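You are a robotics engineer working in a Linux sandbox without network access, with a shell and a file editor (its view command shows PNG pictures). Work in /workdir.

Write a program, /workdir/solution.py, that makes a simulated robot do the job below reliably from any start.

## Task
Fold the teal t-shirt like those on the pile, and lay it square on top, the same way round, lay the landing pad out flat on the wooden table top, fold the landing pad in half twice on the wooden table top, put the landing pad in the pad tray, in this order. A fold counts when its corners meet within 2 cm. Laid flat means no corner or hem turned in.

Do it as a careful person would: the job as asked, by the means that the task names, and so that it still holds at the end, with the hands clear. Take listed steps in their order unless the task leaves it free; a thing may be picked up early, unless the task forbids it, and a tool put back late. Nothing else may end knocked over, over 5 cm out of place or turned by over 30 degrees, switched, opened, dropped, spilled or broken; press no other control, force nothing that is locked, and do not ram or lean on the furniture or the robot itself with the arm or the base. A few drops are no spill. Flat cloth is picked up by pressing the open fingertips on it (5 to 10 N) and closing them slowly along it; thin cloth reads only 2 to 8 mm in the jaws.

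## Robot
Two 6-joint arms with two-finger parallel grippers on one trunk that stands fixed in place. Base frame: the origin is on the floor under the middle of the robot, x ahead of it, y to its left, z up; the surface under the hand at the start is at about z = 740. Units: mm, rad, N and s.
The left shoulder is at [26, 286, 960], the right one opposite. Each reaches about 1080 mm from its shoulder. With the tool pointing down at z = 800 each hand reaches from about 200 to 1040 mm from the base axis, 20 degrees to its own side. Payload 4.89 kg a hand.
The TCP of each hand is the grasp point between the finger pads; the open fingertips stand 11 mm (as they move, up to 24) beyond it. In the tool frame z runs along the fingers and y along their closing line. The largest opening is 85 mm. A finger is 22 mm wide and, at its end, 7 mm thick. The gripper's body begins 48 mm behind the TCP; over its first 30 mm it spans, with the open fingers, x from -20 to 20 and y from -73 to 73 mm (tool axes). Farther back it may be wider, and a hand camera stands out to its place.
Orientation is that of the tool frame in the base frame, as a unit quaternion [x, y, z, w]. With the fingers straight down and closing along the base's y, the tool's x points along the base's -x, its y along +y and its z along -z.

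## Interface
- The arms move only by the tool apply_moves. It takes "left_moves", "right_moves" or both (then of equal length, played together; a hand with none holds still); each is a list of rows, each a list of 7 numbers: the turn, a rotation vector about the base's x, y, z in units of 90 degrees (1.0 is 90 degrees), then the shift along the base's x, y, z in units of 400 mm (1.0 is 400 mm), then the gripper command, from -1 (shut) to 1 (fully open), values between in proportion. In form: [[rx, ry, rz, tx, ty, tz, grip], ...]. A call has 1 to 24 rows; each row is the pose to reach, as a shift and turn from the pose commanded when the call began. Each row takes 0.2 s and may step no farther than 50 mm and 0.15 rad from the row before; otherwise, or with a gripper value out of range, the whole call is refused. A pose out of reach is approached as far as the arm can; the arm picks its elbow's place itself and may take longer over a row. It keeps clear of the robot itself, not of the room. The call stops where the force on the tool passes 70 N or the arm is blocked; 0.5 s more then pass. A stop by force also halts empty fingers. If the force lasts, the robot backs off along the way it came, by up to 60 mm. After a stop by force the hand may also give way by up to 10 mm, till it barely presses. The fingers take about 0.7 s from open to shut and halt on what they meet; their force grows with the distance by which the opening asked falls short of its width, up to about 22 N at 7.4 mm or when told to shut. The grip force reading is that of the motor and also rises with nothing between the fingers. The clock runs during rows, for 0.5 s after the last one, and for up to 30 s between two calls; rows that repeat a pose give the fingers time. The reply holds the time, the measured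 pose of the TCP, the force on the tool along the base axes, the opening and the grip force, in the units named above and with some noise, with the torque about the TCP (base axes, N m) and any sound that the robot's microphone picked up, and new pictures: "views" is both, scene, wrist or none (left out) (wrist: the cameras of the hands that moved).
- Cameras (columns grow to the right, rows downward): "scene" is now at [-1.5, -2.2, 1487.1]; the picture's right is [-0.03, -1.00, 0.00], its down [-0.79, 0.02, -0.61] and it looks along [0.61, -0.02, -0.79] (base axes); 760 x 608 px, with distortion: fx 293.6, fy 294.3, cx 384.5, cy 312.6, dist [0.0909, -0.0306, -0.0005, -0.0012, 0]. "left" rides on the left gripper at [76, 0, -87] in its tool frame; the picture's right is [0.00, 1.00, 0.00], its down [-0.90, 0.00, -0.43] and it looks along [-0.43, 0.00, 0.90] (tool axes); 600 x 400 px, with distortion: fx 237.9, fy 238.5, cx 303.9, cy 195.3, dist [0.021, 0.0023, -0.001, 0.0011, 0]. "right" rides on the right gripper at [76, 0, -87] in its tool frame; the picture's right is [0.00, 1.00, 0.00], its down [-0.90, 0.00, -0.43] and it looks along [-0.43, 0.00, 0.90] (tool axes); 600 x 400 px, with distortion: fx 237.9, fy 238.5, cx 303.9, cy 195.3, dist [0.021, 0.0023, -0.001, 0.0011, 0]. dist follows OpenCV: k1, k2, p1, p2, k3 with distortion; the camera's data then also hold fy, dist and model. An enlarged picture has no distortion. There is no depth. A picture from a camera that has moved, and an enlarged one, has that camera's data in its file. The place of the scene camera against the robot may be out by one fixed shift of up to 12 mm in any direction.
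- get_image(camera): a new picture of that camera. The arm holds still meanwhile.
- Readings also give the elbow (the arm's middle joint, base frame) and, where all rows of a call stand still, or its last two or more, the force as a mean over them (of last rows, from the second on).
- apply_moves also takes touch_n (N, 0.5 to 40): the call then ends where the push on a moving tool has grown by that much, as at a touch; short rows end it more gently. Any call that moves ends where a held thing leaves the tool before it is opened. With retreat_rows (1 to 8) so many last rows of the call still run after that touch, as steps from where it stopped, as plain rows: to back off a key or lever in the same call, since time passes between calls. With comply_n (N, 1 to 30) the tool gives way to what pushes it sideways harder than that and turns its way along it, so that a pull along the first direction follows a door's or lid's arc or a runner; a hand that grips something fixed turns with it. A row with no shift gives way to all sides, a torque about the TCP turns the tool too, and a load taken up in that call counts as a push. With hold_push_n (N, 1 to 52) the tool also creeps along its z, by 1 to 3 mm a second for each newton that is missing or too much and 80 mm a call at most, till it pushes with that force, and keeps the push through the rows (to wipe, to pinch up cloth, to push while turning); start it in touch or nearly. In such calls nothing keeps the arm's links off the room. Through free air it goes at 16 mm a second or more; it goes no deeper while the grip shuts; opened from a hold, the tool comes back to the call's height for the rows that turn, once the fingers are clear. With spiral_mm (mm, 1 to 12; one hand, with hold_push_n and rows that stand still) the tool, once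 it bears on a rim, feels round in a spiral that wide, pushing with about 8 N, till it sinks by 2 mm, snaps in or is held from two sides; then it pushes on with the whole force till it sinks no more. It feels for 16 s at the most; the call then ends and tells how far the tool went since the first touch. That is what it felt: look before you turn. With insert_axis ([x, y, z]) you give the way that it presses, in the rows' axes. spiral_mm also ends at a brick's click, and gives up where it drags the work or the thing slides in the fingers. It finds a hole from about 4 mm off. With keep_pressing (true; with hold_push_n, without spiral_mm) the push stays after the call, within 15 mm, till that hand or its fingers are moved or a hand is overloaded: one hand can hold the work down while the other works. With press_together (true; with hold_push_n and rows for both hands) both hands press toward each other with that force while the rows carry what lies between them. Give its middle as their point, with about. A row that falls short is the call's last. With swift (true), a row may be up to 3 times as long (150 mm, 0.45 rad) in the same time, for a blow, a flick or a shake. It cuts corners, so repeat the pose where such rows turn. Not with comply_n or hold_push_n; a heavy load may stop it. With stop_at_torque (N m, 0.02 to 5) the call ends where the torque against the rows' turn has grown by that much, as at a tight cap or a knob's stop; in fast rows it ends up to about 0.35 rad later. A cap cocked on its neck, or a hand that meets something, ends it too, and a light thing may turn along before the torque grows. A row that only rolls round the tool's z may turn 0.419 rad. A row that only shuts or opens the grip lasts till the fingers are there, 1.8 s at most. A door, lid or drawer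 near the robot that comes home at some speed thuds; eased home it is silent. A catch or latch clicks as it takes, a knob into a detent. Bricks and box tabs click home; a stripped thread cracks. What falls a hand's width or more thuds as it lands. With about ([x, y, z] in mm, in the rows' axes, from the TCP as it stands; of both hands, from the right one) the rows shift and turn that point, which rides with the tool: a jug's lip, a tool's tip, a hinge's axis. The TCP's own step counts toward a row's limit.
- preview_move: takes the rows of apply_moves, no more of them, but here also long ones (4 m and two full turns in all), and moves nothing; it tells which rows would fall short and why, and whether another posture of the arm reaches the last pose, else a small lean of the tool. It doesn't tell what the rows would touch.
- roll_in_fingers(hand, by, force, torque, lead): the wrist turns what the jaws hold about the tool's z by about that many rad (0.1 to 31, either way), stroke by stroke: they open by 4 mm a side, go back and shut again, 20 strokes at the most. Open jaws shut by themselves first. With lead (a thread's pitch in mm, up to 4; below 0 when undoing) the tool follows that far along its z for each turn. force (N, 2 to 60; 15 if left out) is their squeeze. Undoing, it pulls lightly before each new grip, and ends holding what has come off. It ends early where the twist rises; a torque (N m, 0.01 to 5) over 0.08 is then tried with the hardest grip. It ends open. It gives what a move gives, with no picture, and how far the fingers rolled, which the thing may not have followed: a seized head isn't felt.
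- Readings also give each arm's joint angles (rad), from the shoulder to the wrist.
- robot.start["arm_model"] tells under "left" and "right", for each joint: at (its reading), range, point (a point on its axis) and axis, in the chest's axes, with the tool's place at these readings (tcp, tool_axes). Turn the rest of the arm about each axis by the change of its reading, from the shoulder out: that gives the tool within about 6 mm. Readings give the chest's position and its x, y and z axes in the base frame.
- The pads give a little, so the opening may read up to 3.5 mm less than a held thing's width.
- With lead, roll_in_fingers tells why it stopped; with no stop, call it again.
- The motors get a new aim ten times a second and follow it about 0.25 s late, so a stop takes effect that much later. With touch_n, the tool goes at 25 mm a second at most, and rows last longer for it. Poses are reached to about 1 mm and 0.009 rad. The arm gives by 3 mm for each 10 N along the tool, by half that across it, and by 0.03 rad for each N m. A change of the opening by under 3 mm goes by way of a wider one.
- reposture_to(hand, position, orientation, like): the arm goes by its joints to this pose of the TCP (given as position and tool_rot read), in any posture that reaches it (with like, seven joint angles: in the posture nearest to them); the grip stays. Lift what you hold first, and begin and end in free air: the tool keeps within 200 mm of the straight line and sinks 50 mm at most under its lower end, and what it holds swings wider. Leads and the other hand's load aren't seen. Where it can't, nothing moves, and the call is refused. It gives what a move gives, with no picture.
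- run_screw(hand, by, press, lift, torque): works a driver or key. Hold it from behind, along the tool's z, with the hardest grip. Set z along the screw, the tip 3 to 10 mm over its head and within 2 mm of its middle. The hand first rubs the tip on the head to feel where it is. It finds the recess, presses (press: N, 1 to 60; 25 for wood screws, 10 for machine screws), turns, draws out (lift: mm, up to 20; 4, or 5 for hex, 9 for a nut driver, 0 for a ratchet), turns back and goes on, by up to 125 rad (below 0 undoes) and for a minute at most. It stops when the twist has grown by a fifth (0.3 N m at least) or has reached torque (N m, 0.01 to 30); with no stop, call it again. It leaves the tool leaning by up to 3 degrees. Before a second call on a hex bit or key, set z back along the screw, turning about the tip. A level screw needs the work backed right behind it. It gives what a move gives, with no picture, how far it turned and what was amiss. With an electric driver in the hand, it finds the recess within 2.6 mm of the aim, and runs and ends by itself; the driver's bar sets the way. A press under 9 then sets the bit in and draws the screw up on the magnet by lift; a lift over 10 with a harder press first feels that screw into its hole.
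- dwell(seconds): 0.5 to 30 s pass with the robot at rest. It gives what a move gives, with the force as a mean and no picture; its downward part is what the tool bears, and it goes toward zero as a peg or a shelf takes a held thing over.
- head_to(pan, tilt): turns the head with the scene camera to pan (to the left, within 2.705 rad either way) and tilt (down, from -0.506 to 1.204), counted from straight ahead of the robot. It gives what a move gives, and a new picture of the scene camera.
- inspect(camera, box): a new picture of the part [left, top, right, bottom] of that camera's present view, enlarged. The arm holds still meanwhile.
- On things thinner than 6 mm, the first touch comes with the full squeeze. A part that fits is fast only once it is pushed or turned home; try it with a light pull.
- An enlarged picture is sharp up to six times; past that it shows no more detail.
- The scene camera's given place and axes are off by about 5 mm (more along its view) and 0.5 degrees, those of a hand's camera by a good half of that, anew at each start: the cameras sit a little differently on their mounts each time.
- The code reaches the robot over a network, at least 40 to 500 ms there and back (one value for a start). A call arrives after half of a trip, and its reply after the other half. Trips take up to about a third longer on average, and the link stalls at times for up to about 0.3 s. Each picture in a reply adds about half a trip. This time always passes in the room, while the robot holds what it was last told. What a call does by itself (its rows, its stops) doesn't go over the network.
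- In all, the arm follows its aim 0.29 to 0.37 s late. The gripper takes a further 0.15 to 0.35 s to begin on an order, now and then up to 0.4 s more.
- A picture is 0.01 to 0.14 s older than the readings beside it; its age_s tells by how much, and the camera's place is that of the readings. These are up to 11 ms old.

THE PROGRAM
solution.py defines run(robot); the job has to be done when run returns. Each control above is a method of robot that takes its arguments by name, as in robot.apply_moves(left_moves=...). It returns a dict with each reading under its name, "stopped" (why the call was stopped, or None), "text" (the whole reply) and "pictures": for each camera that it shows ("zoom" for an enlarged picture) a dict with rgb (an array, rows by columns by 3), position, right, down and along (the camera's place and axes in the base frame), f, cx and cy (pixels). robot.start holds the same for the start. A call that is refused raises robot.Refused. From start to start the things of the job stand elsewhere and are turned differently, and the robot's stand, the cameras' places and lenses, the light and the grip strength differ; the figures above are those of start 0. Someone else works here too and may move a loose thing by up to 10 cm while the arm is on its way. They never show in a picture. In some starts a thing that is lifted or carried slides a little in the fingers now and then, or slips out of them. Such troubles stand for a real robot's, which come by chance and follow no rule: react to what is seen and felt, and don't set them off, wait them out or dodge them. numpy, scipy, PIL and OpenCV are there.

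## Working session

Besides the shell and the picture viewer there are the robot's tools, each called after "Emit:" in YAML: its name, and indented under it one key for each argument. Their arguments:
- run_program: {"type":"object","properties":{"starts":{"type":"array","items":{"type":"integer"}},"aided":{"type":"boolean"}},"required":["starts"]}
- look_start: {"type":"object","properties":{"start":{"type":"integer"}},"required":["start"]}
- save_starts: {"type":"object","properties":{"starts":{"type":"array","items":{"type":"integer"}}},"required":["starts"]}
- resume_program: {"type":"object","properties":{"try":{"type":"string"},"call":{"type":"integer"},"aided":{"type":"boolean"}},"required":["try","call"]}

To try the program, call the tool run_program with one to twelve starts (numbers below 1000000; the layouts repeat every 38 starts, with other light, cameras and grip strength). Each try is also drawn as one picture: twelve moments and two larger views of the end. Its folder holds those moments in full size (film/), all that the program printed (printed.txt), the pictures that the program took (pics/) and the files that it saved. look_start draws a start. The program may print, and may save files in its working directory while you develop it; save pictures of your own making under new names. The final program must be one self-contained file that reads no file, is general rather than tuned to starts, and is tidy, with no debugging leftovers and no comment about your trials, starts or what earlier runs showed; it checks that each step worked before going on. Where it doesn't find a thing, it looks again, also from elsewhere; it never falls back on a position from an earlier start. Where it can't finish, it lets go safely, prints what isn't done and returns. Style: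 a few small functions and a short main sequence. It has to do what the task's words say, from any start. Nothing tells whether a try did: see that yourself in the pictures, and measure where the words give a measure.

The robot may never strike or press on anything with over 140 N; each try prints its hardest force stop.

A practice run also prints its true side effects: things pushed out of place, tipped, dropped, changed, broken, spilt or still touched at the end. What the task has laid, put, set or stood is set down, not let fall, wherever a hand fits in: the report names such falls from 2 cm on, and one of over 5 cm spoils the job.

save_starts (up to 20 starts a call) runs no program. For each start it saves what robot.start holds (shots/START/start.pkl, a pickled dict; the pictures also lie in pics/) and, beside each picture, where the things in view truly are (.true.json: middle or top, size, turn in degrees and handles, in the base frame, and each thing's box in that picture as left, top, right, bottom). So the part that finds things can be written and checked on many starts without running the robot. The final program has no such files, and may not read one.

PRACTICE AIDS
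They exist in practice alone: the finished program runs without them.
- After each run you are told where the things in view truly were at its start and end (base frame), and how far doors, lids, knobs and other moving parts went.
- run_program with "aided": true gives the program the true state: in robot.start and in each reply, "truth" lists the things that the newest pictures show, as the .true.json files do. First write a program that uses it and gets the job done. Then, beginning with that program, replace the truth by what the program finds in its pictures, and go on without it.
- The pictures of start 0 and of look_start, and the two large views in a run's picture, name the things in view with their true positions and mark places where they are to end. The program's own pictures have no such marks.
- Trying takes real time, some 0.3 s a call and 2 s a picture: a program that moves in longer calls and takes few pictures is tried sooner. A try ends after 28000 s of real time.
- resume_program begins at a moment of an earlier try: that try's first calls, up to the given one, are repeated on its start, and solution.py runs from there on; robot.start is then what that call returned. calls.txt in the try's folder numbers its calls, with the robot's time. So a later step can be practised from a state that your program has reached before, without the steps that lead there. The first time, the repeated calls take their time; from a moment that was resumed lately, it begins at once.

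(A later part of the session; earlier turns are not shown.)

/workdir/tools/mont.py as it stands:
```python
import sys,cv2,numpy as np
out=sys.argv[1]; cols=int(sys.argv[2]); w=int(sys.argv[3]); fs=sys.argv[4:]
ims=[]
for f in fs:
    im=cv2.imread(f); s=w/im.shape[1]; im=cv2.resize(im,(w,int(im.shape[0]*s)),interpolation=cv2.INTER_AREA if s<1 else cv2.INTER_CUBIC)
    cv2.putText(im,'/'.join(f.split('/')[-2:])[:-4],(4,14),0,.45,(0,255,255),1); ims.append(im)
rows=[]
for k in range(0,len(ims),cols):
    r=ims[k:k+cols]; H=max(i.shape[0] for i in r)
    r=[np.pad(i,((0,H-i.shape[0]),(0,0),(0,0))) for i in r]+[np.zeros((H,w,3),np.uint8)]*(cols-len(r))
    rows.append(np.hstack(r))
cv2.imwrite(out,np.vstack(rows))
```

Emit:
run_program:
  starts: [14,52,90,4,42,80]
  aided: true

```text
start 14: the program ran to its end; ended at 78 s after 32 calls; force stops 0; side effects: none; picture: runs/007_start14/film.png
truly, at the start (base frame, mm): teal t-shirt middle [556.0, -100.0, 742.0], its own corners (two of the hem, then the upper outer ends) [[325.0, 67.0, 742.0], [325.0, -266.0, 742.0], [671.0, -352.0, 743.0], [671.0, 152.0, 743.0]], the middle of its top edge [759.0, -100.0, 742.0], 100% lying open; landing pad middle [453.0, 269.0, 755.0], its own corners [[346.0, 383.0, 754.0], [343.0, 173.0, 741.0], [559.0, 177.0, 741.0], [557.0, 368.0, 741.0]], 35% lying open; wooden table top top [655.0, -100.0, 740.0], turned -90.0 degrees; pad tray top [738.0, 490.0, 744.0], turned -5.0 degrees; pad tray middle [738.0, 490.0, 757.0], turned -5.0 degrees; folded teal t-shirt middle [495.0, -505.0, 771.0], turned -89.0 degrees
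truly, at the end (base frame, mm): teal t-shirt middle [488.0, -508.0, 798.0], its own corners (two of the hem, then the upper outer ends) [[621.0, -467.0, 793.0], [602.0, -588.0, 792.0], [550.0, -502.0, 805.0], [530.0, -526.0, 791.0]], the middle of its top edge [573.0, -532.0, 790.0], 26% lying open; landing pad middle [453.0, 269.0, 755.0], its own corners [[346.0, 383.0, 754.0], [343.0, 173.0, 741.0], [559.0, 177.0, 741.0], [557.0, 368.0, 741.0]], 35% lying open; wooden table top top [655.0, -100.0, 740.0], turned -90.0 degrees; pad tray top [738.0, 490.0, 744.0], turned -5.0 degrees; folded teal t-shirt middle [495.0, -505.0, 771.0], turned -89.0 degrees; folded teal t-shirt middle [505.0, -501.0, 750.0], turned -91.0 degrees; pad tray middle [738.0, 490.0, 757.0], turned -5.0 degrees

start 52: the program ran to its end; ended at 67 s after 23 calls; force stops 0; side effects: none; picture: runs/007_start52/film.png
truly, at the start (base frame, mm): teal t-shirt middle [556.0, -100.0, 742.0], its own corners (two of the hem, then the upper outer ends) [[325.0, 67.0, 742.0], [325.0, -266.0, 742.0], [671.0, -352.0, 743.0], [671.0, 152.0, 743.0]], the middle of its top edge [759.0, -100.0, 742.0], 100% lying open; landing pad middle [453.0, 269.0, 755.0], its own corners [[346.0, 383.0, 754.0], [343.0, 173.0, 741.0], [559.0, 177.0, 741.0], [557.0, 368.0, 741.0]], 35% lying open; wooden table top top [655.0, -100.0, 740.0], turned -90.0 degrees; pad tray top [738.0, 490.0, 744.0], turned -5.0 degrees; pad tray middle [738.0, 490.0, 757.0], turned -5.0 degrees; folded teal t-shirt middle [495.0, -505.0, 771.0], turned -89.0 degrees
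truly, at the end (base frame, mm): teal t-shirt middle [507.0, -500.0, 804.0], its own corners (two of the hem, then the upper outer ends) [[550.0, -483.0, 787.0], [594.0, -518.0, 791.0], [542.0, -422.0, 801.0], [538.0, -552.0, 808.0]], the middle of its top edge [611.0, -525.0, 779.0], 22% lying open; landing pad middle [453.0, 269.0, 755.0], its own corners [[346.0, 383.0, 754.0], [343.0, 173.0, 741.0], [559.0, 177.0, 741.0], [557.0, 368.0, 741.0]], 35% lying open; wooden table top top [655.0, -100.0, 740.0], turned -90.0 degrees; pad tray top [738.0, 490.0, 744.0], turned -5.0 degrees; folded teal t-shirt middle [495.0, -505.0, 771.0], turned -89.0 degrees; folded teal t-shirt middle [505.0, -501.0, 750.0], turned -91.0 degrees; pad tray middle [738.0, 490.0, 757.0], turned -5.0 degrees

start 90: the program ran to its end; ended at 90 s after 33 calls; force stops 0; side effects: none; picture: runs/007_start90/film.png
truly, at the start (base frame, mm): teal t-shirt middle [556.0, -100.0, 742.0], its own corners (two of the hem, then the upper outer ends) [[325.0, 67.0, 742.0], [325.0, -266.0, 742.0], [671.0, -352.0, 743.0], [671.0, 152.0, 743.0]], the middle of its top edge [759.0, -100.0, 742.0], 100% lying open; landing pad middle [453.0, 269.0, 755.0], its own corners [[346.0, 383.0, 754.0], [343.0, 173.0, 741.0], [559.0, 177.0, 741.0], [557.0, 368.0, 741.0]], 35% lying open; wooden table top top [655.0, -100.0, 740.0], turned -90.0 degrees; pad tray top [738.0, 490.0, 744.0], turned -5.0 degrees; pad tray middle [738.0, 490.0, 757.0], turned -5.0 degrees; folded teal t-shirt middle [495.0, -505.0, 771.0], turned -89.0 degrees
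truly, at the end (base frame, mm): teal t-shirt middle [494.0, -502.0, 803.0], its own corners (two of the hem, then the upper outer ends) [[487.0, -488.0, 784.0], [513.0, -503.0, 783.0], [461.0, -536.0, 794.0], [422.0, -408.0, 771.0]], the middle of its top edge [567.0, -506.0, 823.0], 23% lying open; landing pad middle [453.0, 269.0, 755.0], its own corners [[346.0, 383.0, 754.0], [343.0, 173.0, 741.0], [559.0, 177.0, 741.0], [557.0, 368.0, 741.0]], 35% lying open; wooden table top top [655.0, -100.0, 740.0], turned -90.0 degrees; pad tray top [738.0, 490.0, 744.0], turned -5.0 degrees; folded teal t-shirt middle [495.0, -505.0, 771.0], turned -89.0 degrees; folded teal t-shirt middle [505.0, -501.0, 750.0], turned -91.0 degrees; pad tray middle [738.0, 490.0, 757.0], turned -5.0 degrees

start 4: the program ran to its end; ended at 54 s after 19 calls; force stops 0; side effects: none; picture: runs/007_start4/film.png
truly, at the start (base frame, mm): teal t-shirt middle [606.0, -300.0, 742.0], its own corners (two of the hem, then the upper outer ends) [[375.0, -133.0, 742.0], [375.0, -466.0, 742.0], [721.0, -552.0, 743.0], [721.0, -47.0, 742.0]], the middle of its top edge [809.0, -300.0, 742.0], 100% lying open; landing pad middle [531.0, 105.0, 741.0], its own corners [[324.0, 289.0, 741.0], [350.0, -92.0, 741.0], [727.0, -72.0, 746.0], [702.0, 308.0, 741.0]], 100% lying open; wooden table top top [705.0, -300.0, 740.0], turned -90.0 degrees; pad tray top [895.0, 173.0, 744.0], turned -64.0 degrees; folded teal t-shirt middle [545.0, -704.0, 771.0], turned -89.0 degrees; folded teal t-shirt middle [555.0, -700.0, 750.0], turned -91.0 degrees
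truly, at the end (base frame, mm): teal t-shirt middle [606.0, -300.0, 742.0], its own corners (two of the hem, then the upper outer ends) [[375.0, -133.0, 742.0], [375.0, -466.0, 742.0], [721.0, -552.0, 742.0], [721.0, -47.0, 742.0]], the middle of its top edge [809.0, -300.0, 742.0], 100% lying open; landing pad middle [575.0, 148.0, 747.0], its own corners [[642.0, 304.0, 741.0], [653.0, -6.0, 741.0], [677.0, 14.0, 741.0], [666.0, 278.0, 741.0]], 41% lying open; wooden table top top [705.0, -300.0, 740.0], turned -90.0 degrees; pad tray top [895.0, 173.0, 744.0], turned -64.0 degrees; folded teal t-shirt middle [545.0, -704.0, 771.0], turned -89.0 degrees; folded teal t-shirt middle [555.0, -700.0, 750.0], turned -91.0 degrees

start 42: the program ran to its end; ended at 63 s after 23 calls; force stops 0; side effects: none; picture: runs/007_start42/film.png
truly, at the start (base frame, mm): teal t-shirt middle [606.0, -300.0, 742.0], its own corners (two of the hem, then the upper outer ends) [[375.0, -133.0, 742.0], [375.0, -467.0, 742.0], [721.0, -552.0, 743.0], [721.0, -48.0, 742.0]], the middle of its top edge [809.0, -300.0, 742.0], 100% lying open; landing pad middle [531.0, 105.0, 741.0], its own corners [[324.0, 289.0, 741.0], [350.0, -92.0, 741.0], [727.0, -73.0, 746.0], [702.0, 308.0, 741.0]], 100% lying open; wooden table top top [705.0, -300.0, 740.0], turned -90.0 degrees; pad tray top [895.0, 173.0, 744.0], turned -64.0 degrees; folded teal t-shirt middle [545.0, -705.0, 771.0], turned -89.0 degrees; pad tray middle [895.0, 173.0, 757.0], turned -64.0 degrees; folded teal t-shirt middle [555.0, -701.0, 750.0], turned -91.0 degrees
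truly, at the end (base frame, mm): teal t-shirt middle [613.0, -279.0, 742.0], its own corners (two of the hem, then the upper outer ends) [[374.0, -124.0, 742.0], [391.0, -456.0, 742.0], [738.0, -525.0, 742.0], [714.0, -30.0, 742.0]], the middle of its top edge [813.0, -268.0, 742.0], 100% lying open; landing pad middle [559.0, 112.0, 752.0], its own corners [[602.0, 70.0, 741.0], [623.0, 46.0, 741.0], [653.0, 27.0, 741.0], [621.0, 42.0, 744.0]], 25% lying open; wooden table top top [705.0, -300.0, 740.0], turned -90.0 degrees; pad tray top [895.0, 173.0, 744.0], turned -64.0 degrees; folded teal t-shirt middle [545.0, -705.0, 771.0], turned -89.0 degrees; folded teal t-shirt middle [555.0, -701.0, 750.0], turned -91.0 degrees

start 80: the program ran to its end; ended at 50 s after 18 calls; force stops 1, the hardest at 70 N; side effects: none; picture: runs/007_start80/film.png
truly, at the start (base frame, mm): teal t-shirt middle [606.0, -300.0, 742.0], its own corners (two of the hem, then the upper outer ends) [[375.0, -133.0, 742.0], [375.0, -466.0, 742.0], [721.0, -552.0, 743.0], [721.0, -47.0, 742.0]], the middle of its top edge [809.0, -300.0, 742.0], 100% lying open; landing pad middle [531.0, 105.0, 741.0], its own corners [[324.0, 289.0, 741.0], [350.0, -92.0, 741.0], [727.0, -72.0, 746.0], [702.0, 308.0, 741.0]], 100% lying open; wooden table top top [705.0, -300.0, 740.0], turned -90.0 degrees; pad tray top [895.0, 173.0, 744.0], turned -64.0 degrees; pad tray middle [895.0, 173.0, 757.0], turned -64.0 degrees; folded teal t-shirt middle [545.0, -704.0, 771.0], turned -89.0 degrees; folded teal t-shirt middle [555.0, -700.0, 750.0], turned -91.0 degrees
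truly, at the end (base frame, mm): teal t-shirt middle [606.0, -300.0, 742.0], its own corners (two of the hem, then the upper outer ends) [[375.0, -133.0, 742.0], [375.0, -466.0, 742.0], [721.0, -552.0, 743.0], [721.0, -47.0, 742.0]], the middle of its top edge [809.0, -300.0, 742.0], 100% lying open; landing pad middle [491.0, 77.0, 751.0], its own corners [[323.0, 5.0, 741.0], [353.0, -15.0, 741.0], [626.0, 3.0, 741.0], [590.0, 142.0, 741.0]], 37% lying open; wooden table top top [705.0, -300.0, 740.0], turned -90.0 degrees; pad tray top [905.0, 159.0, 744.0], turned -61.0 degrees; folded teal t-shirt middle [545.0, -704.0, 771.0], turned -89.0 degrees; folded teal t-shirt middle [555.0, -700.0, 750.0], turned -91.0 degrees
```

```bash
cd /workdir; for s in 14 52 90 4 42 80; do echo == $s; grep "pinched\|!" runs/007_start$s/log.txt | cut -c1-200; done; python3 tools/mont.py my/a.png 5 380 runs/007_start14/0*.png runs/007_start{52,90}/0[4-9]*.png;  python3 tools/mont.py my/b.png 5 380 runs/007_start{4,42,80}/0*.png
```

```text
== 14
pinched0 n=1 t=10.1 w=40 l [341  -7 766] F[ 1 -1  8] o4.2 g13.7 r [742  -6 766] F[-1  0 10] o3.9 g12.9
   ! left hand out of reach, approached as far as the arm can: row 10 (row 10: the arm would meet the other arm; short by 9.0 mm and 0.0 rad)
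pinched0 n=1 t=38.5 w=160 l [588 -23 769] F[ 0 -2  9] o6.0 g23.5 r [ 589 -177  767] F[ 0 -1 10] o3.7 g13.6
pinched0 n=1 t=60.2 w=273 l [ 600  420 1052] F[-1  0  0] o29.4 g0.1 r [ 544 -100  770] F[ 1  0 10] o8.2 g39.9
== 52
pinched0 n=2 t=12.2 w=47 l [340  -6 766] F[ 1 -1  8] o4.8 g6.6 r [742  -6 766] F[ 0 -1  9] o5.2 g4.9
   ! left hand out of reach, approached as far as the arm can: row 11 (row 11: the arm would meet the other arm; short by 18.0 mm and 0.0 rad)
   ! right hand out of reach, approached as far as the arm can: row 11 (row 11: the arm would meet the other arm; short by 13.0 mm and 0.0 rad)
pinched0 n=2 t=45.3 w=156 l [ 600  418 1049] F[ 0 -1  0] o19.5 g0.1 r [589 -97 768] F[3 0 9] o6.9 g18.1
   ! right hand out of reach, approached as far as the arm can: row 12 (row 12: the arm would meet the robot's body; short by 18.0 mm and 0.035 rad)
== 90
pinched0 n=3 t=12.2 w=52 l [342  -4 766] F[ 0  2 10] o3.6 g42.8 r [742  -5 766] F[ 0 -2  9] o4.2 g9.9
   ! left hand out of reach, approached as far as the arm can: row 11 (row 11: the arm would meet the other arm; short by 18.0 mm and 0.0 rad)
   ! right hand out of reach, approached as far as the arm can: row 11 (row 11: the arm would meet the other arm; short by 13.0 mm and 0.0 rad)
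pinched0 n=3 t=43.7 w=185 l [768 -29 768] F[-2 -1  9] o6.9 g11.0 r [ 772 -172  767] F[-1  2  8] o6.9 g17.6
pinched0 n=3 t=70.9 w=276 l [ 597  419 1051] F[0 0 0] o40.0 g0.1 r [706 -99 768] F[2 0 8] o5.3 g43.1
== 4
pinched0 n=1 t=10.8 w=24 l [513 280 766] F[0 0 2] o2.8 g6.1 r [538 -67 765] F[-3 -1 15] o2.9 g9.6
pinched0 n=1 t=40.3 w=118 l [497 109 766] F[0 1 9] o9.0 g32.7 r [662 118 766] F[ 0 -2  7] o2.7 g9.4
   ! left hand out of reach, approached as far as the arm can: row 2 (row 2: the arm would meet the other arm; short by 4.0 mm and 0.0 rad)
== 42
pinched0 n=2 t=11.4 w=52 l [693 273 766] F[ 1 -7  8] o3.1 g10.0 r [714 -36 767] F[1 1 8] o0.1 g35.9
pinched1 n=2 t=20.0 w=96 l [693 274 766] F[-2 -3 11] o3.1 g8.7 r [714 -37 766] F[ 0 -1  8] o3.2 g5.1
pinched0 n=2 t=50.0 w=186 l [579 124 766] F[0 1 9] o4.5 g6.3 r [ 599 -558 1052] F[-1 -1  0] o47.7 g0.0
== 80
   ! stops so far: 1, the hardest at 70 N
   ! stopped in row 3 (left hand): the force on the tool passed its limit at 70 N (the readings are from after the stop); the commanded pose is now the measured one
pinched0 n=3 t=5.3 w=9 l [338 250 766] F[ 0 -1  2] o29.2 g0.1 r [357 -58 766] F[0 1 4] o22.4 g0.2
   ! stops so far: 1, the hardest at 70 N
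   ! stops so far: 1, the hardest at 70 N
   ! stops so far: 1, the hardest at 70 N
   ! stops so far: 1, the hardest at 70 N
   ! stops so far: 1, the hardest at 70 N
   ! stops so far: 1, the hardest at 70 N
pinched0 n=3 t=33.3 w=57 l [346  94 766] F[0 0 9] o2.4 g30.7 r [512 104 766] F[-2 -2  8] o5.1 g3.5
   ! left hand out of reach, approached as far as the arm can: row 11 (row 11: the arm would meet the other arm; short by 10.0 mm and 0.0 rad)
   ! stops so far: 1, the hardest at 70 N
   ! stops so far: 1, the hardest at 70 N
   ! stops so far: 1, the hardest at 70 N
   ! stops so far: 1, the hardest at 70 N
   ! stops so far: 1, the hardest at 70 N
```

View /workdir/my/a.png

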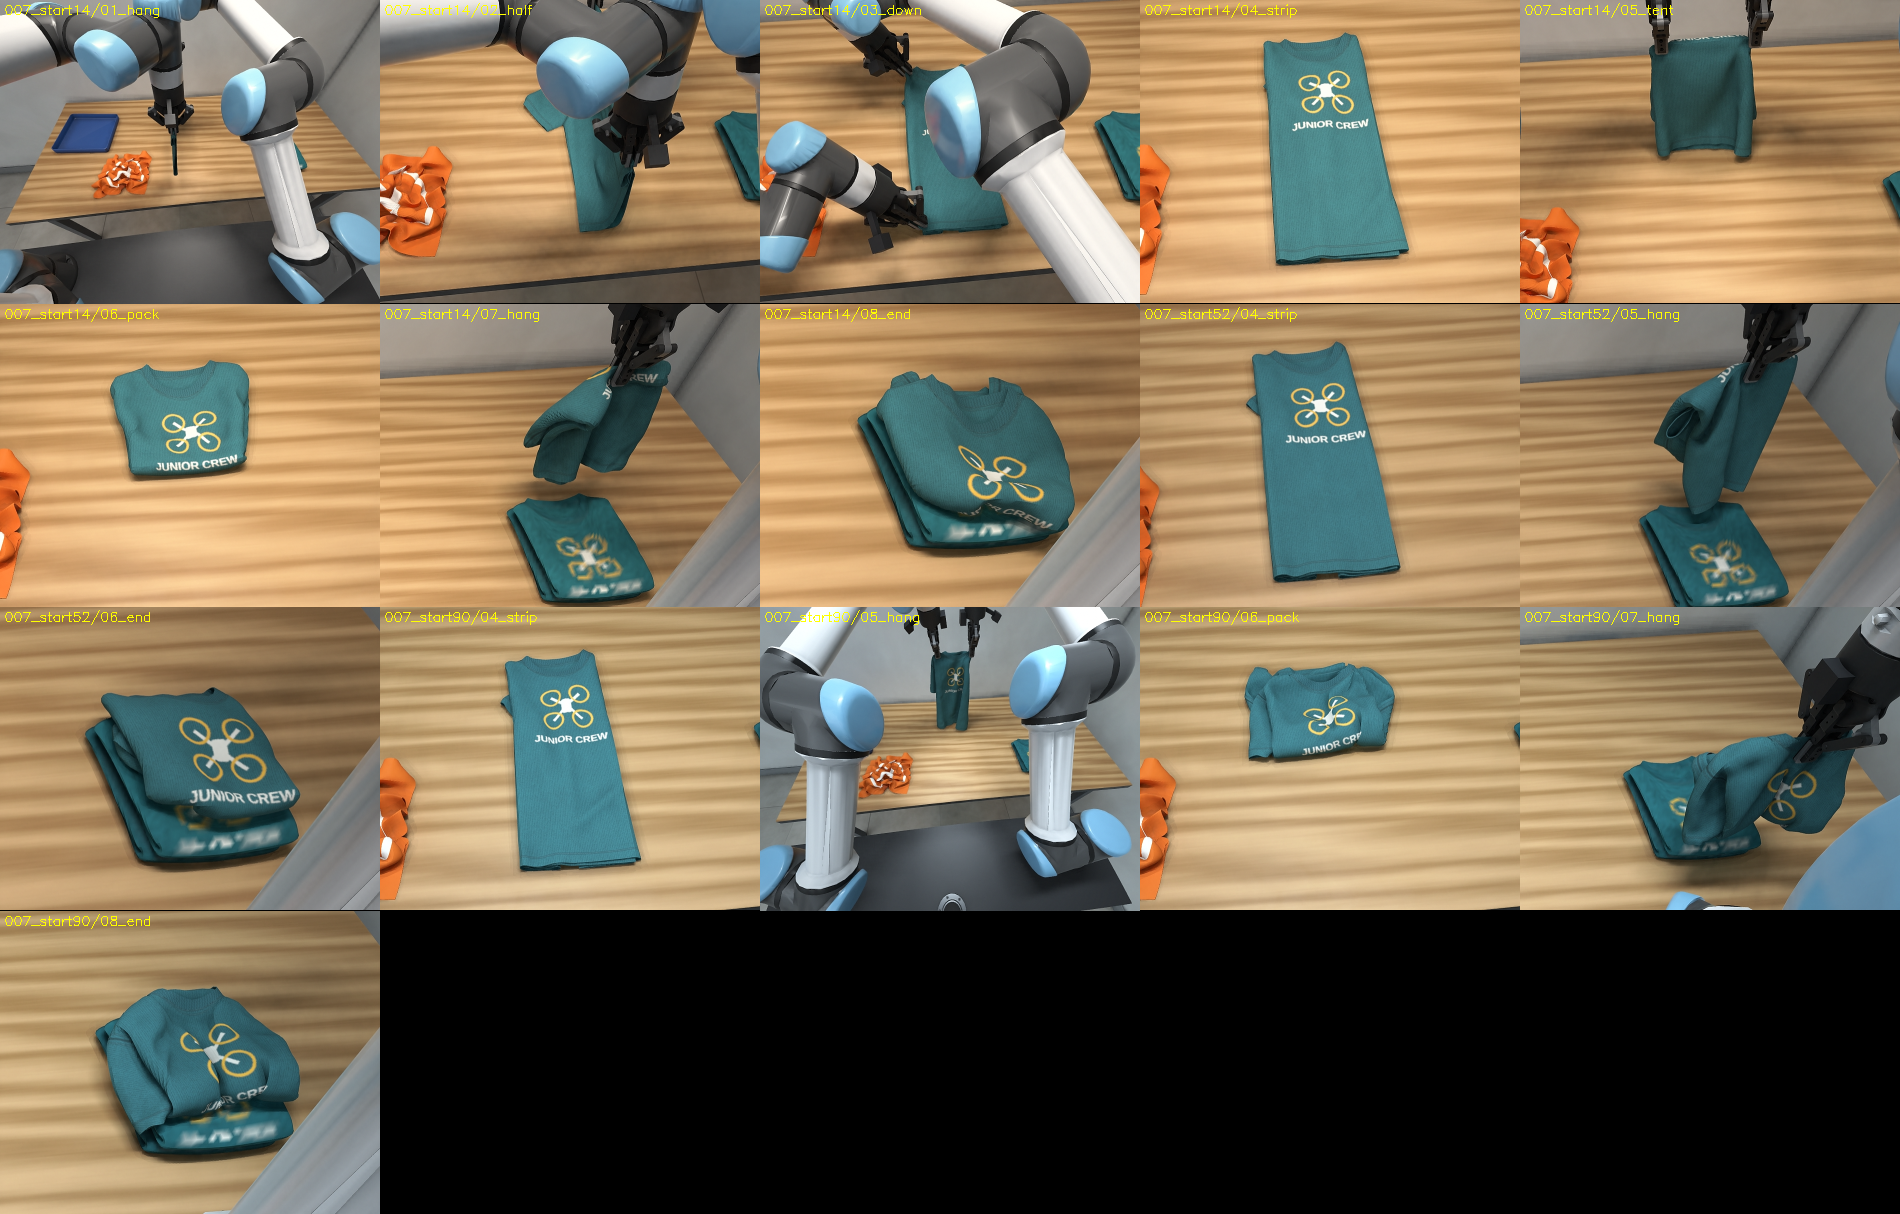

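View /workdir/my/b.png

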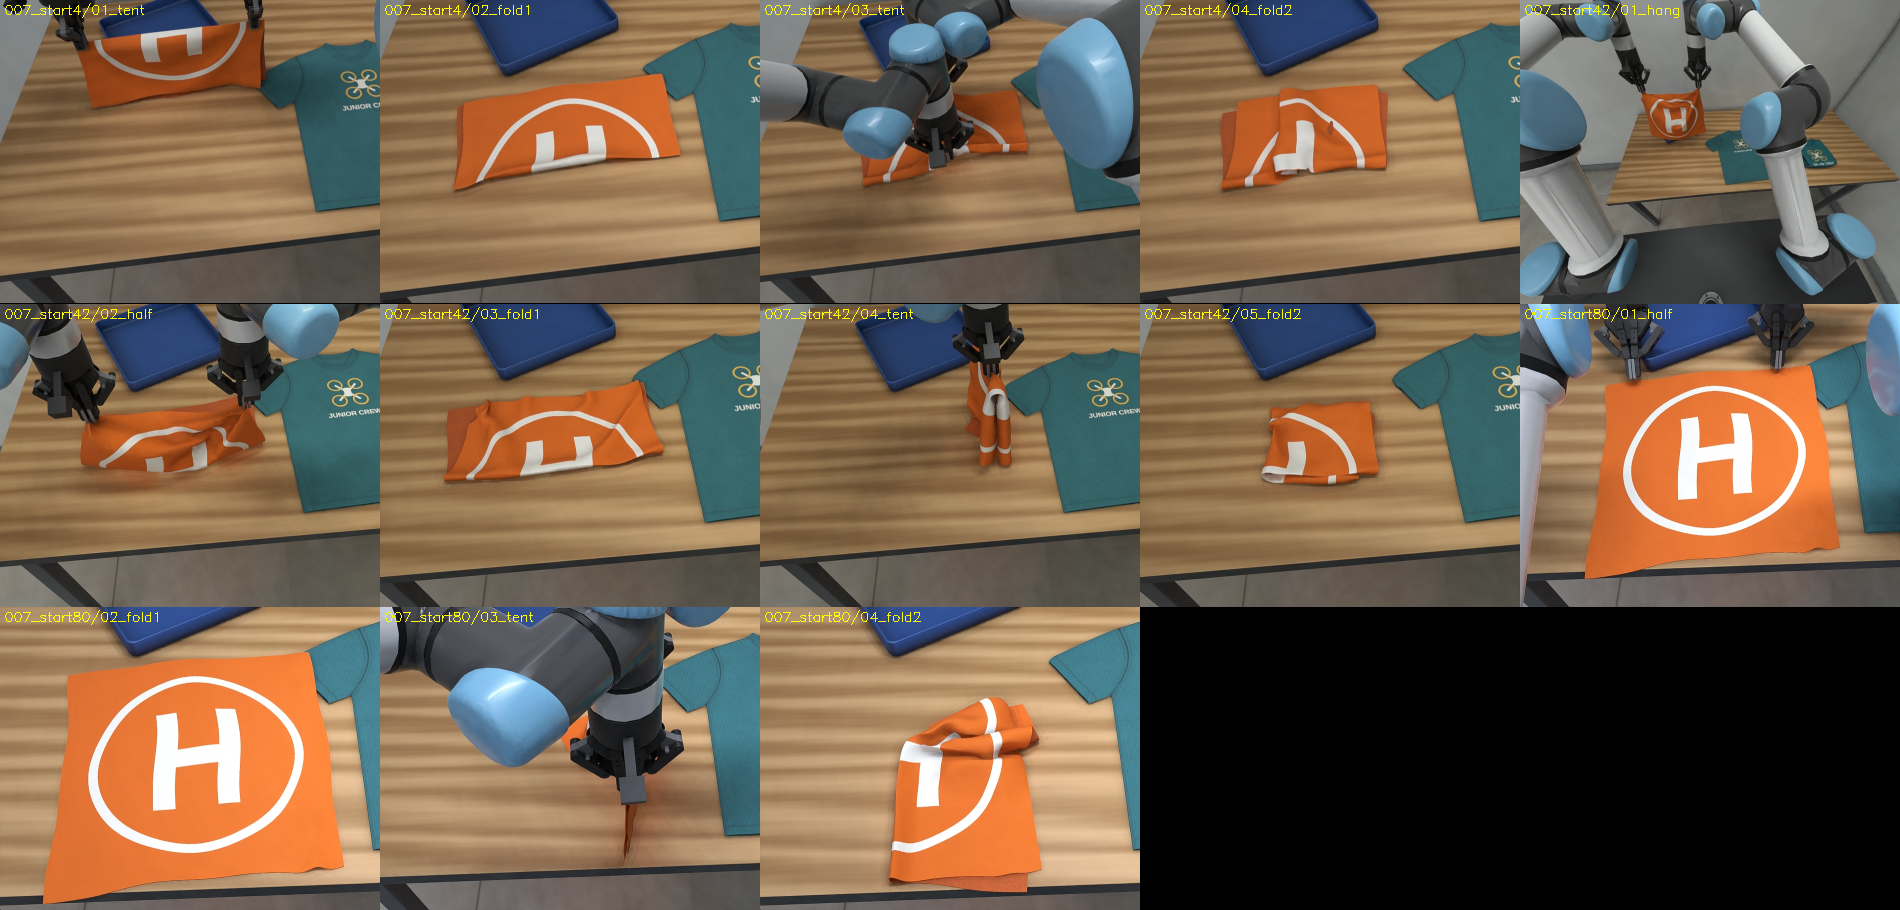

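```bash
cd /workdir; mkdir -p src; cat > src/10_arms.py <<'E'
import cv2
import numpy as np
from scipy import ndimage
from scipy.optimize import least_squares
from scipy.spatial import cKDTree
from scipy.spatial.transform import Rotation as Rot

HANDS = ("left", "right")
SIDE = {"left": 1, "right": -1}
TABLE = 740.0
TIP = 24.0                  # shut fingertips beyond the TCP
REACH = 803.0               # usable stretch from shoulder to wrist
UP = np.array([0.0, 0.0, 1.0])


class Failed(Exception):
    """A step did not work out."""


def unit(angle):
    return np.array([np.cos(angle), np.sin(angle)])


def heading(v):
    return float(np.arctan2(v[1], v[0]))


def wrap(angle, period=2 * np.pi):
    return (angle + period / 2) % period - period / 2


# ---------------------------------------------------------------- arms

def pose(xy, height, yaw=0.0, lean=(0, 0), opening=0.0):
    """Fingertips at xy and height over the table; the wrist leans toward `lean` (rad)."""
    return np.array([xy[0], xy[1], height, yaw, lean[0], lean[1], opening], float)


def moved(p, by=(0, 0, 0), opening=None):
    return np.r_[p[:3] + by, p[3:6], p[6] if opening is None else opening]


def rotation(p):
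    return Rot.from_rotvec([-p[5], p[4], 0]) * Rot.from_quat([-np.sin(p[3] / 2), np.cos(p[3] / 2), 0, 0])


def tcp(p):
    return p[:3] + TABLE * UP - rotation(p).apply(TIP * UP)


def arm_shape(hand, p):
    """The arm's stretch, its pan angle and balls (x, y, z, radius) that cover its links."""
    tx, ty, tz = rotation(p).as_matrix().T
    base = np.array([60.0, 420.0 * SIDE[hand], 960.0])
    tip = p[:3] + TABLE * UP
    wrist = tip - 266 * tz
    span = max(np.hypot(*(wrist - base)[:2]), 135)
    pan = heading(wrist - base) + SIDE[hand] * np.arcsin(134 / span)
    out, left = np.r_[unit(pan), 0], np.r_[unit(pan + np.pi / 2), 0]
    inward = -SIDE[hand] * left
    link = np.cross(tz, left)
    link /= np.linalg.norm(link)
    knuckle = wrist - 100 * link
    far, high = (knuckle - base) @ out, (knuckle - base)[2]
    stretch = np.hypot(far, high)
    rise = np.arctan2(high, far) + np.arccos(np.clip((stretch ** 2 + 425 ** 2 - 392 ** 2) / (850 * stretch), -1, 1))
    elbow = base + 425 * (np.cos(rise) * out + np.sin(rise) * UP)
    rods = [(base - 120 * UP, base, 70, 3), (base, base + 150 * inward, 62, 3),
            (base + 138 * inward, elbow + 138 * inward, 56, 9), (elbow, elbow + 150 * inward, 62, 3),
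            (elbow, knuckle - 127 * inward, 44, 9), (knuckle - 145 * inward, knuckle, 44, 4),
            (knuckle - 20 * link, wrist, 44, 4), (wrist - 20 * tz, tip - 110 * tz, 44, 5),
            (tip - 90 * tz - 42 * ty, tip - 90 * tz + 42 * ty, 26, 3),
            (tip - 115 * tz + 50 * tx, tip - 115 * tz + 80 * tx, 25, 2), (tip - 50 * tz, tip - 12 * tz, 18, 2)]
    balls = [np.c_[np.linspace(a, b, n), np.full(n, r)] for a, b, r, n in rods]
    return stretch, pan, np.vstack(balls)


def reaching(hand, p):
    """The pose, leaned toward the shoulder as far as it takes to reach it."""
    home = np.array([60, 420 * SIDE[hand]]) - p[:2]
    p = p.copy()
    for _ in range(40):
        if arm_shape(hand, p)[0] <= REACH:
            break
        p[4:6] += 0.03 * home / np.linalg.norm(home)
    return p


def arm_gap(poses):
    a, b = (arm_shape(h, poses[h])[2] for h in HANDS)
    return (np.linalg.norm(a[:, None, :3] - b[None, :, :3], axis=2) - a[:, None, 3] - b[None, :, 3]).min()


class Arms:
    """Moves the hands through poses, each step given as {hand: pose}."""

    def __init__(self, robot):
        self.robot, self.state = robot, robot.start
        self.grip = {h: self.opening(h) if self.opening(h) > 18 else 0.0 for h in HANDS}

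    def opening(self, hand):
        return self.state[hand + "_opening"]

    def at(self, hand):
        rot = Rot.from_quat(self.state[hand + "_tool_rot"])
        back = -rot.apply(UP)
        lean = back[:2] / np.sinc(np.arccos(min(back[2], 1.0)) / np.pi)
        ahead = (Rot.from_rotvec([lean[1], -lean[0], 0]) * rot).apply([-1, 0, 0])
        tip = np.array(self.state[hand + "_position"]) - TIP * back
        pan = -SIDE[hand] * self.state[hand + "_joint angles"][0]
        return pose(tip, tip[2] - TABLE, pan + wrap(heading(ahead) - pan), lean, self.grip[hand])

    def play(self, rows, **options):
        moves = {}
        for h in rows[0]:
            now = self.at(h)
            moves[h + "_moves"] = [np.r_[(rotation(r[h]) * rotation(now).inv()).as_rotvec() / (np.pi / 2),
                                         (tcp(r[h]) - tcp(now)) / 400,
                                         np.clip(r[h][6] / 42.5 - 1, -1, 1)].tolist() for r in rows]
        self.state = self.robot.apply_moves(**moves, **options)
        self.grip.update({h: p[6] for h, p in rows[-1].items()})

    def go(self, *steps, pace=42):
        """Runs through the steps at `pace` mm a row; tells whether the hands got there."""
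        now = {h: self.at(h) for h in HANDS if any(h in s for s in steps)}
        rows = []
        for step in steps:
            goal = {**now, **{h: reaching(h, p) for h, p in step.items()}}
            change = [goal[h] - now[h] for h in now]
            n = int(max(max(np.linalg.norm(d[:3]) / pace, np.linalg.norm(d[3:6]) / 0.11) for d in change)) + 1
            rows += [{h: now[h] + (goal[h] - now[h]) * (i + 1) / n for h in now} for i in range(n)]
            now = goal
        for i in range(0, len(rows), 24):
            part = rows[i:i + 24]
            self.play(part)
            miss = [self.at(h) - p for h, p in part[-1].items()]
            if self.state["stopped"] or any(np.linalg.norm(d[:3]) > 5 or np.linalg.norm(d[3:6]) > 0.03 for d in miss):
                return False
        return True
E
cat > dev/dbg.py <<'E'

import pickle, time, sys, os, re
T0 = time.time()
STD = ("time_s", "left_", "right_", "chest", "head", "left joints", "right joints", "stops so far")
np.set_printoptions(suppress=True, precision=2, linewidth=200)


class Spy:
    """wraps the robot: logs calls and truth"""
    def __init__(s, robot):
        s.r = robot; s.start = robot.start; s.Refused = robot.Refused; s.truth = {}; s.n = 0; s.calls = 0; s.last = robot.start
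        sys.stdout = open("log.txt", "w", buffering=1)
        m = re.search(r"start(\d+)", os.getcwd()); s.k = int(m.group(1)) if m else 0
        s.cam = robot.start.get("pictures", {}).get("scene")
        s.note(robot.start)

    def note(s, r):
        t = r.get("truth") or []
        for o in t if isinstance(t, list) else t.get("things", []):
            if o["name"].startswith("folded") and o["centre"][2] < 760: continue
            s.truth.setdefault(o["name"], {}).update(o)
            old = s.truth.get("_" + o["name"])
            if "corners" in o and (old is None or np.abs(np.array(old) - o["own_corners"]).max() > 2):
                s.truth["_" + o["name"]] = o["own_corners"]
                print("    TRUE", o["name"][:4], str([o["own_corners"], o.get("neck"), o["top_z"], o["lies_open"]]).replace(".0,", ",").replace(".0]", "]").replace(" ", ""))

    def __getattr__(s, name):
        def call(**kw):
            r = getattr(s.r, name)(**kw)
            s.calls += 1
            if name == "apply_moves":
                s.last = r
                for l in r["text"].split("\n"):
                    if not l.startswith(STD): print("   ! call", s.calls, l[:200])
                if "hold_push_n" in kw: s.say("   hold")
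            if "scene" in r.get("pictures", {}): s.cam = r["pictures"]["scene"]
            s.note(r)
            return r
        return call

    def say(s, tag=""):
        L = s.last
        print(tag, "#%d t=%.0f w=%.0f" % (s.calls, L["time_s"], time.time() - T0), *["%s %s F%s o%.1f g%.0f" % (h[0], np.round(L[h + "_position"]).astype(int), np.round(L[h + "_wrist_force"]).astype(int), L[h + "_opening"], L[h + "_grip_force"]) for h in HANDS])

    def pic(s, cam, name=None, box=None):
        r = s.inspect(camera=cam, box=box) if box else s.get_image(camera=cam)
        p = r["pictures"]["zoom" if box else cam]
        s.n += 1
        name = "%02d_%s" % (s.n, name or cam)
        pickle.dump({**p, "truth": s.truth}, open(name + ".pkl", "wb"))
        cv2.imwrite(name + ".png", p["rgb"][:, :, ::-1])
        print("  pic", name)
        return p

    def zoom(s, name, at, w=260, z=0):
        c = s.cam or s.get_image(camera="scene")["pictures"]["scene"]
        d = np.r_[at[:2], 740 + z] - c["position"]
        u = c["cx"] + c["f"] * (d @ c["right"]) / (d @ c["along"]); v = c["cy"] + c["f"] * (d @ c["down"]) / (d @ c["along"])
        u = np.clip(u, w / 2, 760 - w / 2); v = np.clip(v, w * .4, 608 - w * .4)
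        return s.pic("scene", name, [int(u - w / 2), int(v - w * .4), int(u + w / 2), int(v + w * .4)])

E
cat > dev/x.py <<'E'
A = lambda *v: np.array(v, float)
def short(o): return 13.0 * (o / 85.0) ** 2.3

def pinch(a, at, push=9, tries=3):
    todo = dict(at)
    for k in range(tries):
        a.go({h: moved(p, (0, 0, 25 if k else 60)) for h, p in todo.items()})
        a.go({h: moved(p, (0, 0, -short(p[6]))) for h, p in todo.items()}, pace=25)
        now = {h: a.at(h) for h in todo}
        shut = {h: moved(p, opening=0) for h, p in now.items()}
        a.play([now, now, shut, shut], hold_push_n=push)
        todo = {h: at[h] for h in todo if a.opening(h) < 0.8}
        if not todo: return

def letgo(a, hands, o=20, back=40, press=0):
    now = {h: a.at(h) for h in hands}
    op = {h: moved(p, opening=o) for h, p in now.items()}
    if press:
        a.play([now, now] + [{h: moved(p, opening=g) for h, p in now.items()} for g in np.linspace(20, o, 5)], hold_push_n=press)
        op = {h: a.at(h) for h in hands}
    else:
        a.go(op)
    out = {h: moved(p, -rotation(p).apply(back * UP)) for h, p in op.items()}
    a.go(out, pace=15); a.go({h: moved(p, 90 * UP) for h, p in out.items()})

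def park(a):
    a.go({"left": pose((560, 560), 300), "right": pose((560, -660), 300)})

E
cat > dev/e6.py <<'E'
def shirt(s, a, T, var):
    pinch(a, {"left": pose(T + (-314, 97), 4, 0, opening=48), "right": pose(T + (86, 97), 4, 0, opening=48)})
    c0 = T + (-105, 0)
    def two(c, th, v, z, t=0):
        U, V = unit(th), unit(th + np.pi / 2)
        return {"left": pose(c - 208 * U + v * V, z, th, t * V), "right": pose(c + 190 * U + v * V, z, th, t * V)}
    c, th = T + (-70, -50), -0.7
    a.go(two(c0, 0, 60, 150), two(c0, 0, 50, 350), two(c, th, 100, 350), pace=35)
    a.go(two(c, th, -85, 175), pace=25)
    a.go(two(c, th, 82, 14, .6), pace=20)
    letgo(a, HANDS); park(a); s.zoom("strip", c, 220)
    def two(c, th, u, z, t=0, o=0):
        U, V = unit(th), unit(th + np.pi / 2)
        return {h: pose(c + u * U + SIDE[h] * 76 * V, z, th - SIDE[h] * np.pi / 2, -t * U, o) for h in HANDS}
    pinch(a, two(c, th, -4, 8, o=48))
    c2 = T + (-120, -60)
    a.go(two(c, th, 30, 140), two(c, th, 30, 240), two(c2, 0, 130, 235), pace=30)
    a.go(two(c2, 0, 125, 205), two(c2, 0, -95, 25, .6), pace=25)
    letgo(a, HANDS, 30); park(a); s.zoom("pack", c2, 160)
    pile = A(*s.truth["folded teal t-shirt"]["centre"][:2])
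    R = lambda *x, **k: {"right": pose(*x, **k)}
    q = np.pi / 2
    if var in (0, 1):
        yaw, o, u = ((q, 56, -72), (0, 85, -85))[var]
        pinch(a, R(c2 + (u, 0), 14, yaw, opening=o))
        a.go(R(c2 + (0, 0), 140, yaw), R(c2 + (60, 0), 270, yaw), R(pile + (115, 0), 270, yaw), pace=25); s.zoom("hang", pile + (100, 0), 200, 130)
        a.go(R(pile + (110, 0), 235, yaw), R(pile + (u - 12 * (var == 0), 0), 62, yaw, (-.6 * (var == 0), 0)), pace=25)
        letgo(a, ["right"], (40, 85)[var], press=2 * var)
    elif var in (2, 3):
        yaw = (0, q)[var - 2]
        pinch(a, R(c2, 14, yaw, opening=85))
        a.go(R(c2, 170, yaw), R(pile, 170, yaw), pace=25); s.zoom("hang", pile, 200, 100)
        a.go(R(pile, 62, yaw), pace=15)
        letgo(a, ["right"], 85, press=3)
    else:
        pinch(a, R(c2 + (0, -60), 14, 0, opening=56))
        if var == 4:
            a.go(R(c2 + (0, -70), 100), R(pile + (0, 60), 100), pace=20); s.zoom("hang", pile + (0, 100), 200, 60)
            a.go(R(pile + (0, -50), 90, 0, (0, -.4)), R(pile + (0, -70), 62, 0, (0, -.5)), pace=20)
        else:
            a.go(R(c2, 120), R(c2 + (0, 20), 230), R(pile + (0, 95), 230), pace=25); s.zoom("hang", pile + (0, 100), 200, 130)
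            a.go(R(pile + (0, 90), 195), R(pile + (0, -70), 62, 0, (0, -.5)), pace=20)
        letgo(a, ["right"], 40)
    park(a); s.zoom("end", pile, 170, 50)
    a.go(R(pile + (45, 0), 190, 0, (.44, 0), 85)); s.pic("right", "top")


def pad(s, a, T, var):
    C = lambda: np.array(s.truth["landing pad"]["own_corners"])[:, :2]
    c = C(); m = c.mean(0); th = heading(c[3] - c[2]) - np.pi / 2
    def two(c, th, w, u, z, t=0, o=0):
        U, V = unit(th), unit(th + np.pi / 2)
        return {h: pose(c + u * U + SIDE[h] * w * V, z, th - SIDE[h] * np.pi / 2, -t * U, o) for h in HANDS}
    pinch(a, two(m, th, 172, 0, 2, o=48))
    c1, t1 = A(500, 250), 0.6
    a.go(two(m, th, 171, 0, 200), two(c1, t1, 171, 110, 195), pace=30)
    a.go(two(c1, t1, 171, 105, 175), two(c1, t1, 171, -80, 10, .6), pace=20)
    letgo(a, HANDS); park(a); s.zoom("fold1", c1, 200)
    c = C(); e = (c[0] + c[3] - c[1] - c[2]); t1 = heading(e) - np.pi / 2
    c1 = c.mean(0) - 93 * unit(t1); t2 = t1 - np.pi / 2
    pinch(a, two(c1, t2, 76, 0, 4, o=48))
    c2, t3 = A(480, 230), -0.5
    a.go(two(c1, t2, 76, 0, 200), two(c2, t3, 76, 110, 195), pace=30)
    a.go(two(c2, t3, 76, 105, 175), two(c2, t3, 76, -80, 12, .6), pace=20)
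    letgo(a, HANDS); park(a); s.zoom("fold2", c2, 140)
    # the corners are at (+u, +v); fold 2 at -u, fold 1 at -v
    c2 = C().mean(0) - 93 * (unit(t3) + unit(t3 + np.pi / 2))
    ang, r, o, turn = [(np.pi, 62, 50, 1), (-np.pi / 2, 62, 50, 1), (np.pi / 4, 90, 48, 0), (-3 * np.pi / 4, 88, 48, 1), (np.pi / 4, 88, 48, 1)][var]
    d = t3 + ang
    yaw = wrap(d + turn * np.pi / 2, np.pi)
    L = lambda *x, **k: {"left": pose(*x, **k)}
    pinch(a, L(c2 + r * unit(d), 7, yaw, opening=o))
    tr = A(*s.truth["pad tray"]["top"][:2]); ty = np.radians(s.truth["pad tray"]["yaw"])
    d2 = np.pi + wrap(ty + ang - np.pi, np.pi / 2); yaw2 = yaw + wrap(d2 - d)
    if abs(yaw2) > 2.9: d2 -= np.sign(yaw2) * np.pi / 2; yaw2 -= np.sign(yaw2) * np.pi / 2
    n = r + (95 if r < 70 else 134); D = unit(d2)
    a.go(L(c2, n * .6, yaw), L(c2 - 30 * unit(d), n + 50, yaw), L(tr - (n - r - 20) * D, n + 50, yaw2), pace=25); s.zoom("hang", tr, 160, 100)
    a.go(L(tr - (n - r - 20) * D, n - 10, yaw2), L(tr + r * D, 18, yaw2, .4 * D), pace=20)
    letgo(a, ["left"], 30); park(a); s.zoom("end", tr, 130)
    a.go(L(tr + (-40, 0), 190, 0, (.1, 0), 85)); s.pic("left", "top")


def probe(s, a):
    rng = np.random.default_rng(0); out = []
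    a.go({"left": pose((550, 200), 250), "right": pose((550, -250), 250)})
    while len(out) < 250:
        c = rng.uniform((300, -400), (750, 300)); th = rng.uniform(-1.7, 1.7); w = rng.uniform(60, 200); z = rng.uniform(0, 300)
        lean = rng.uniform(-.6, .6) * unit(th)
        P = {h: pose(c + SIDE[h] * w * unit(th + np.pi / 2), z, th - SIDE[h] * np.pi / 2 * rng.choice([1, 1, -1]), lean) for h in HANDS}
        if max(arm_shape(h, P[h])[0] for h in HANDS) > 820: continue
        now = {h: a.at(h) for h in HANDS}
        rows = [{h: now[h] + (P[h] - now[h]) * t for h in HANDS} for t in np.arange(1, 25) / 24]
        mv = {h + "_moves": [np.r_[(rotation(r[h]) * rotation(now[h]).inv()).as_rotvec() / (np.pi / 2), (tcp(r[h]) - tcp(now[h])) / 400, -1].tolist() for r in rows] for h in HANDS}
        try: t = s.preview_move(**mv)["text"]
        except s.Refused as e: t = "REF " + str(e)
        out.append((rows, t))
        if time.time() - T0 > 330: break
    pickle.dump(out, open("probe.pkl", "wb"))


def run(robot):
    s = Spy(robot); a = Arms(s)
    T = np.array(s.truth["wooden table top"]["top"][:2])
    if s.k == 1: return probe(s, a)
    (shirt if s.k % 38 == 14 else pad)(s, a, T, s.k // 38)
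    s.say("end")
E
cat src/10_arms.py dev/dbg.py dev/x.py dev/e6.py > solution.py; python3 -c "import solution"
```

```text
(no output)
```

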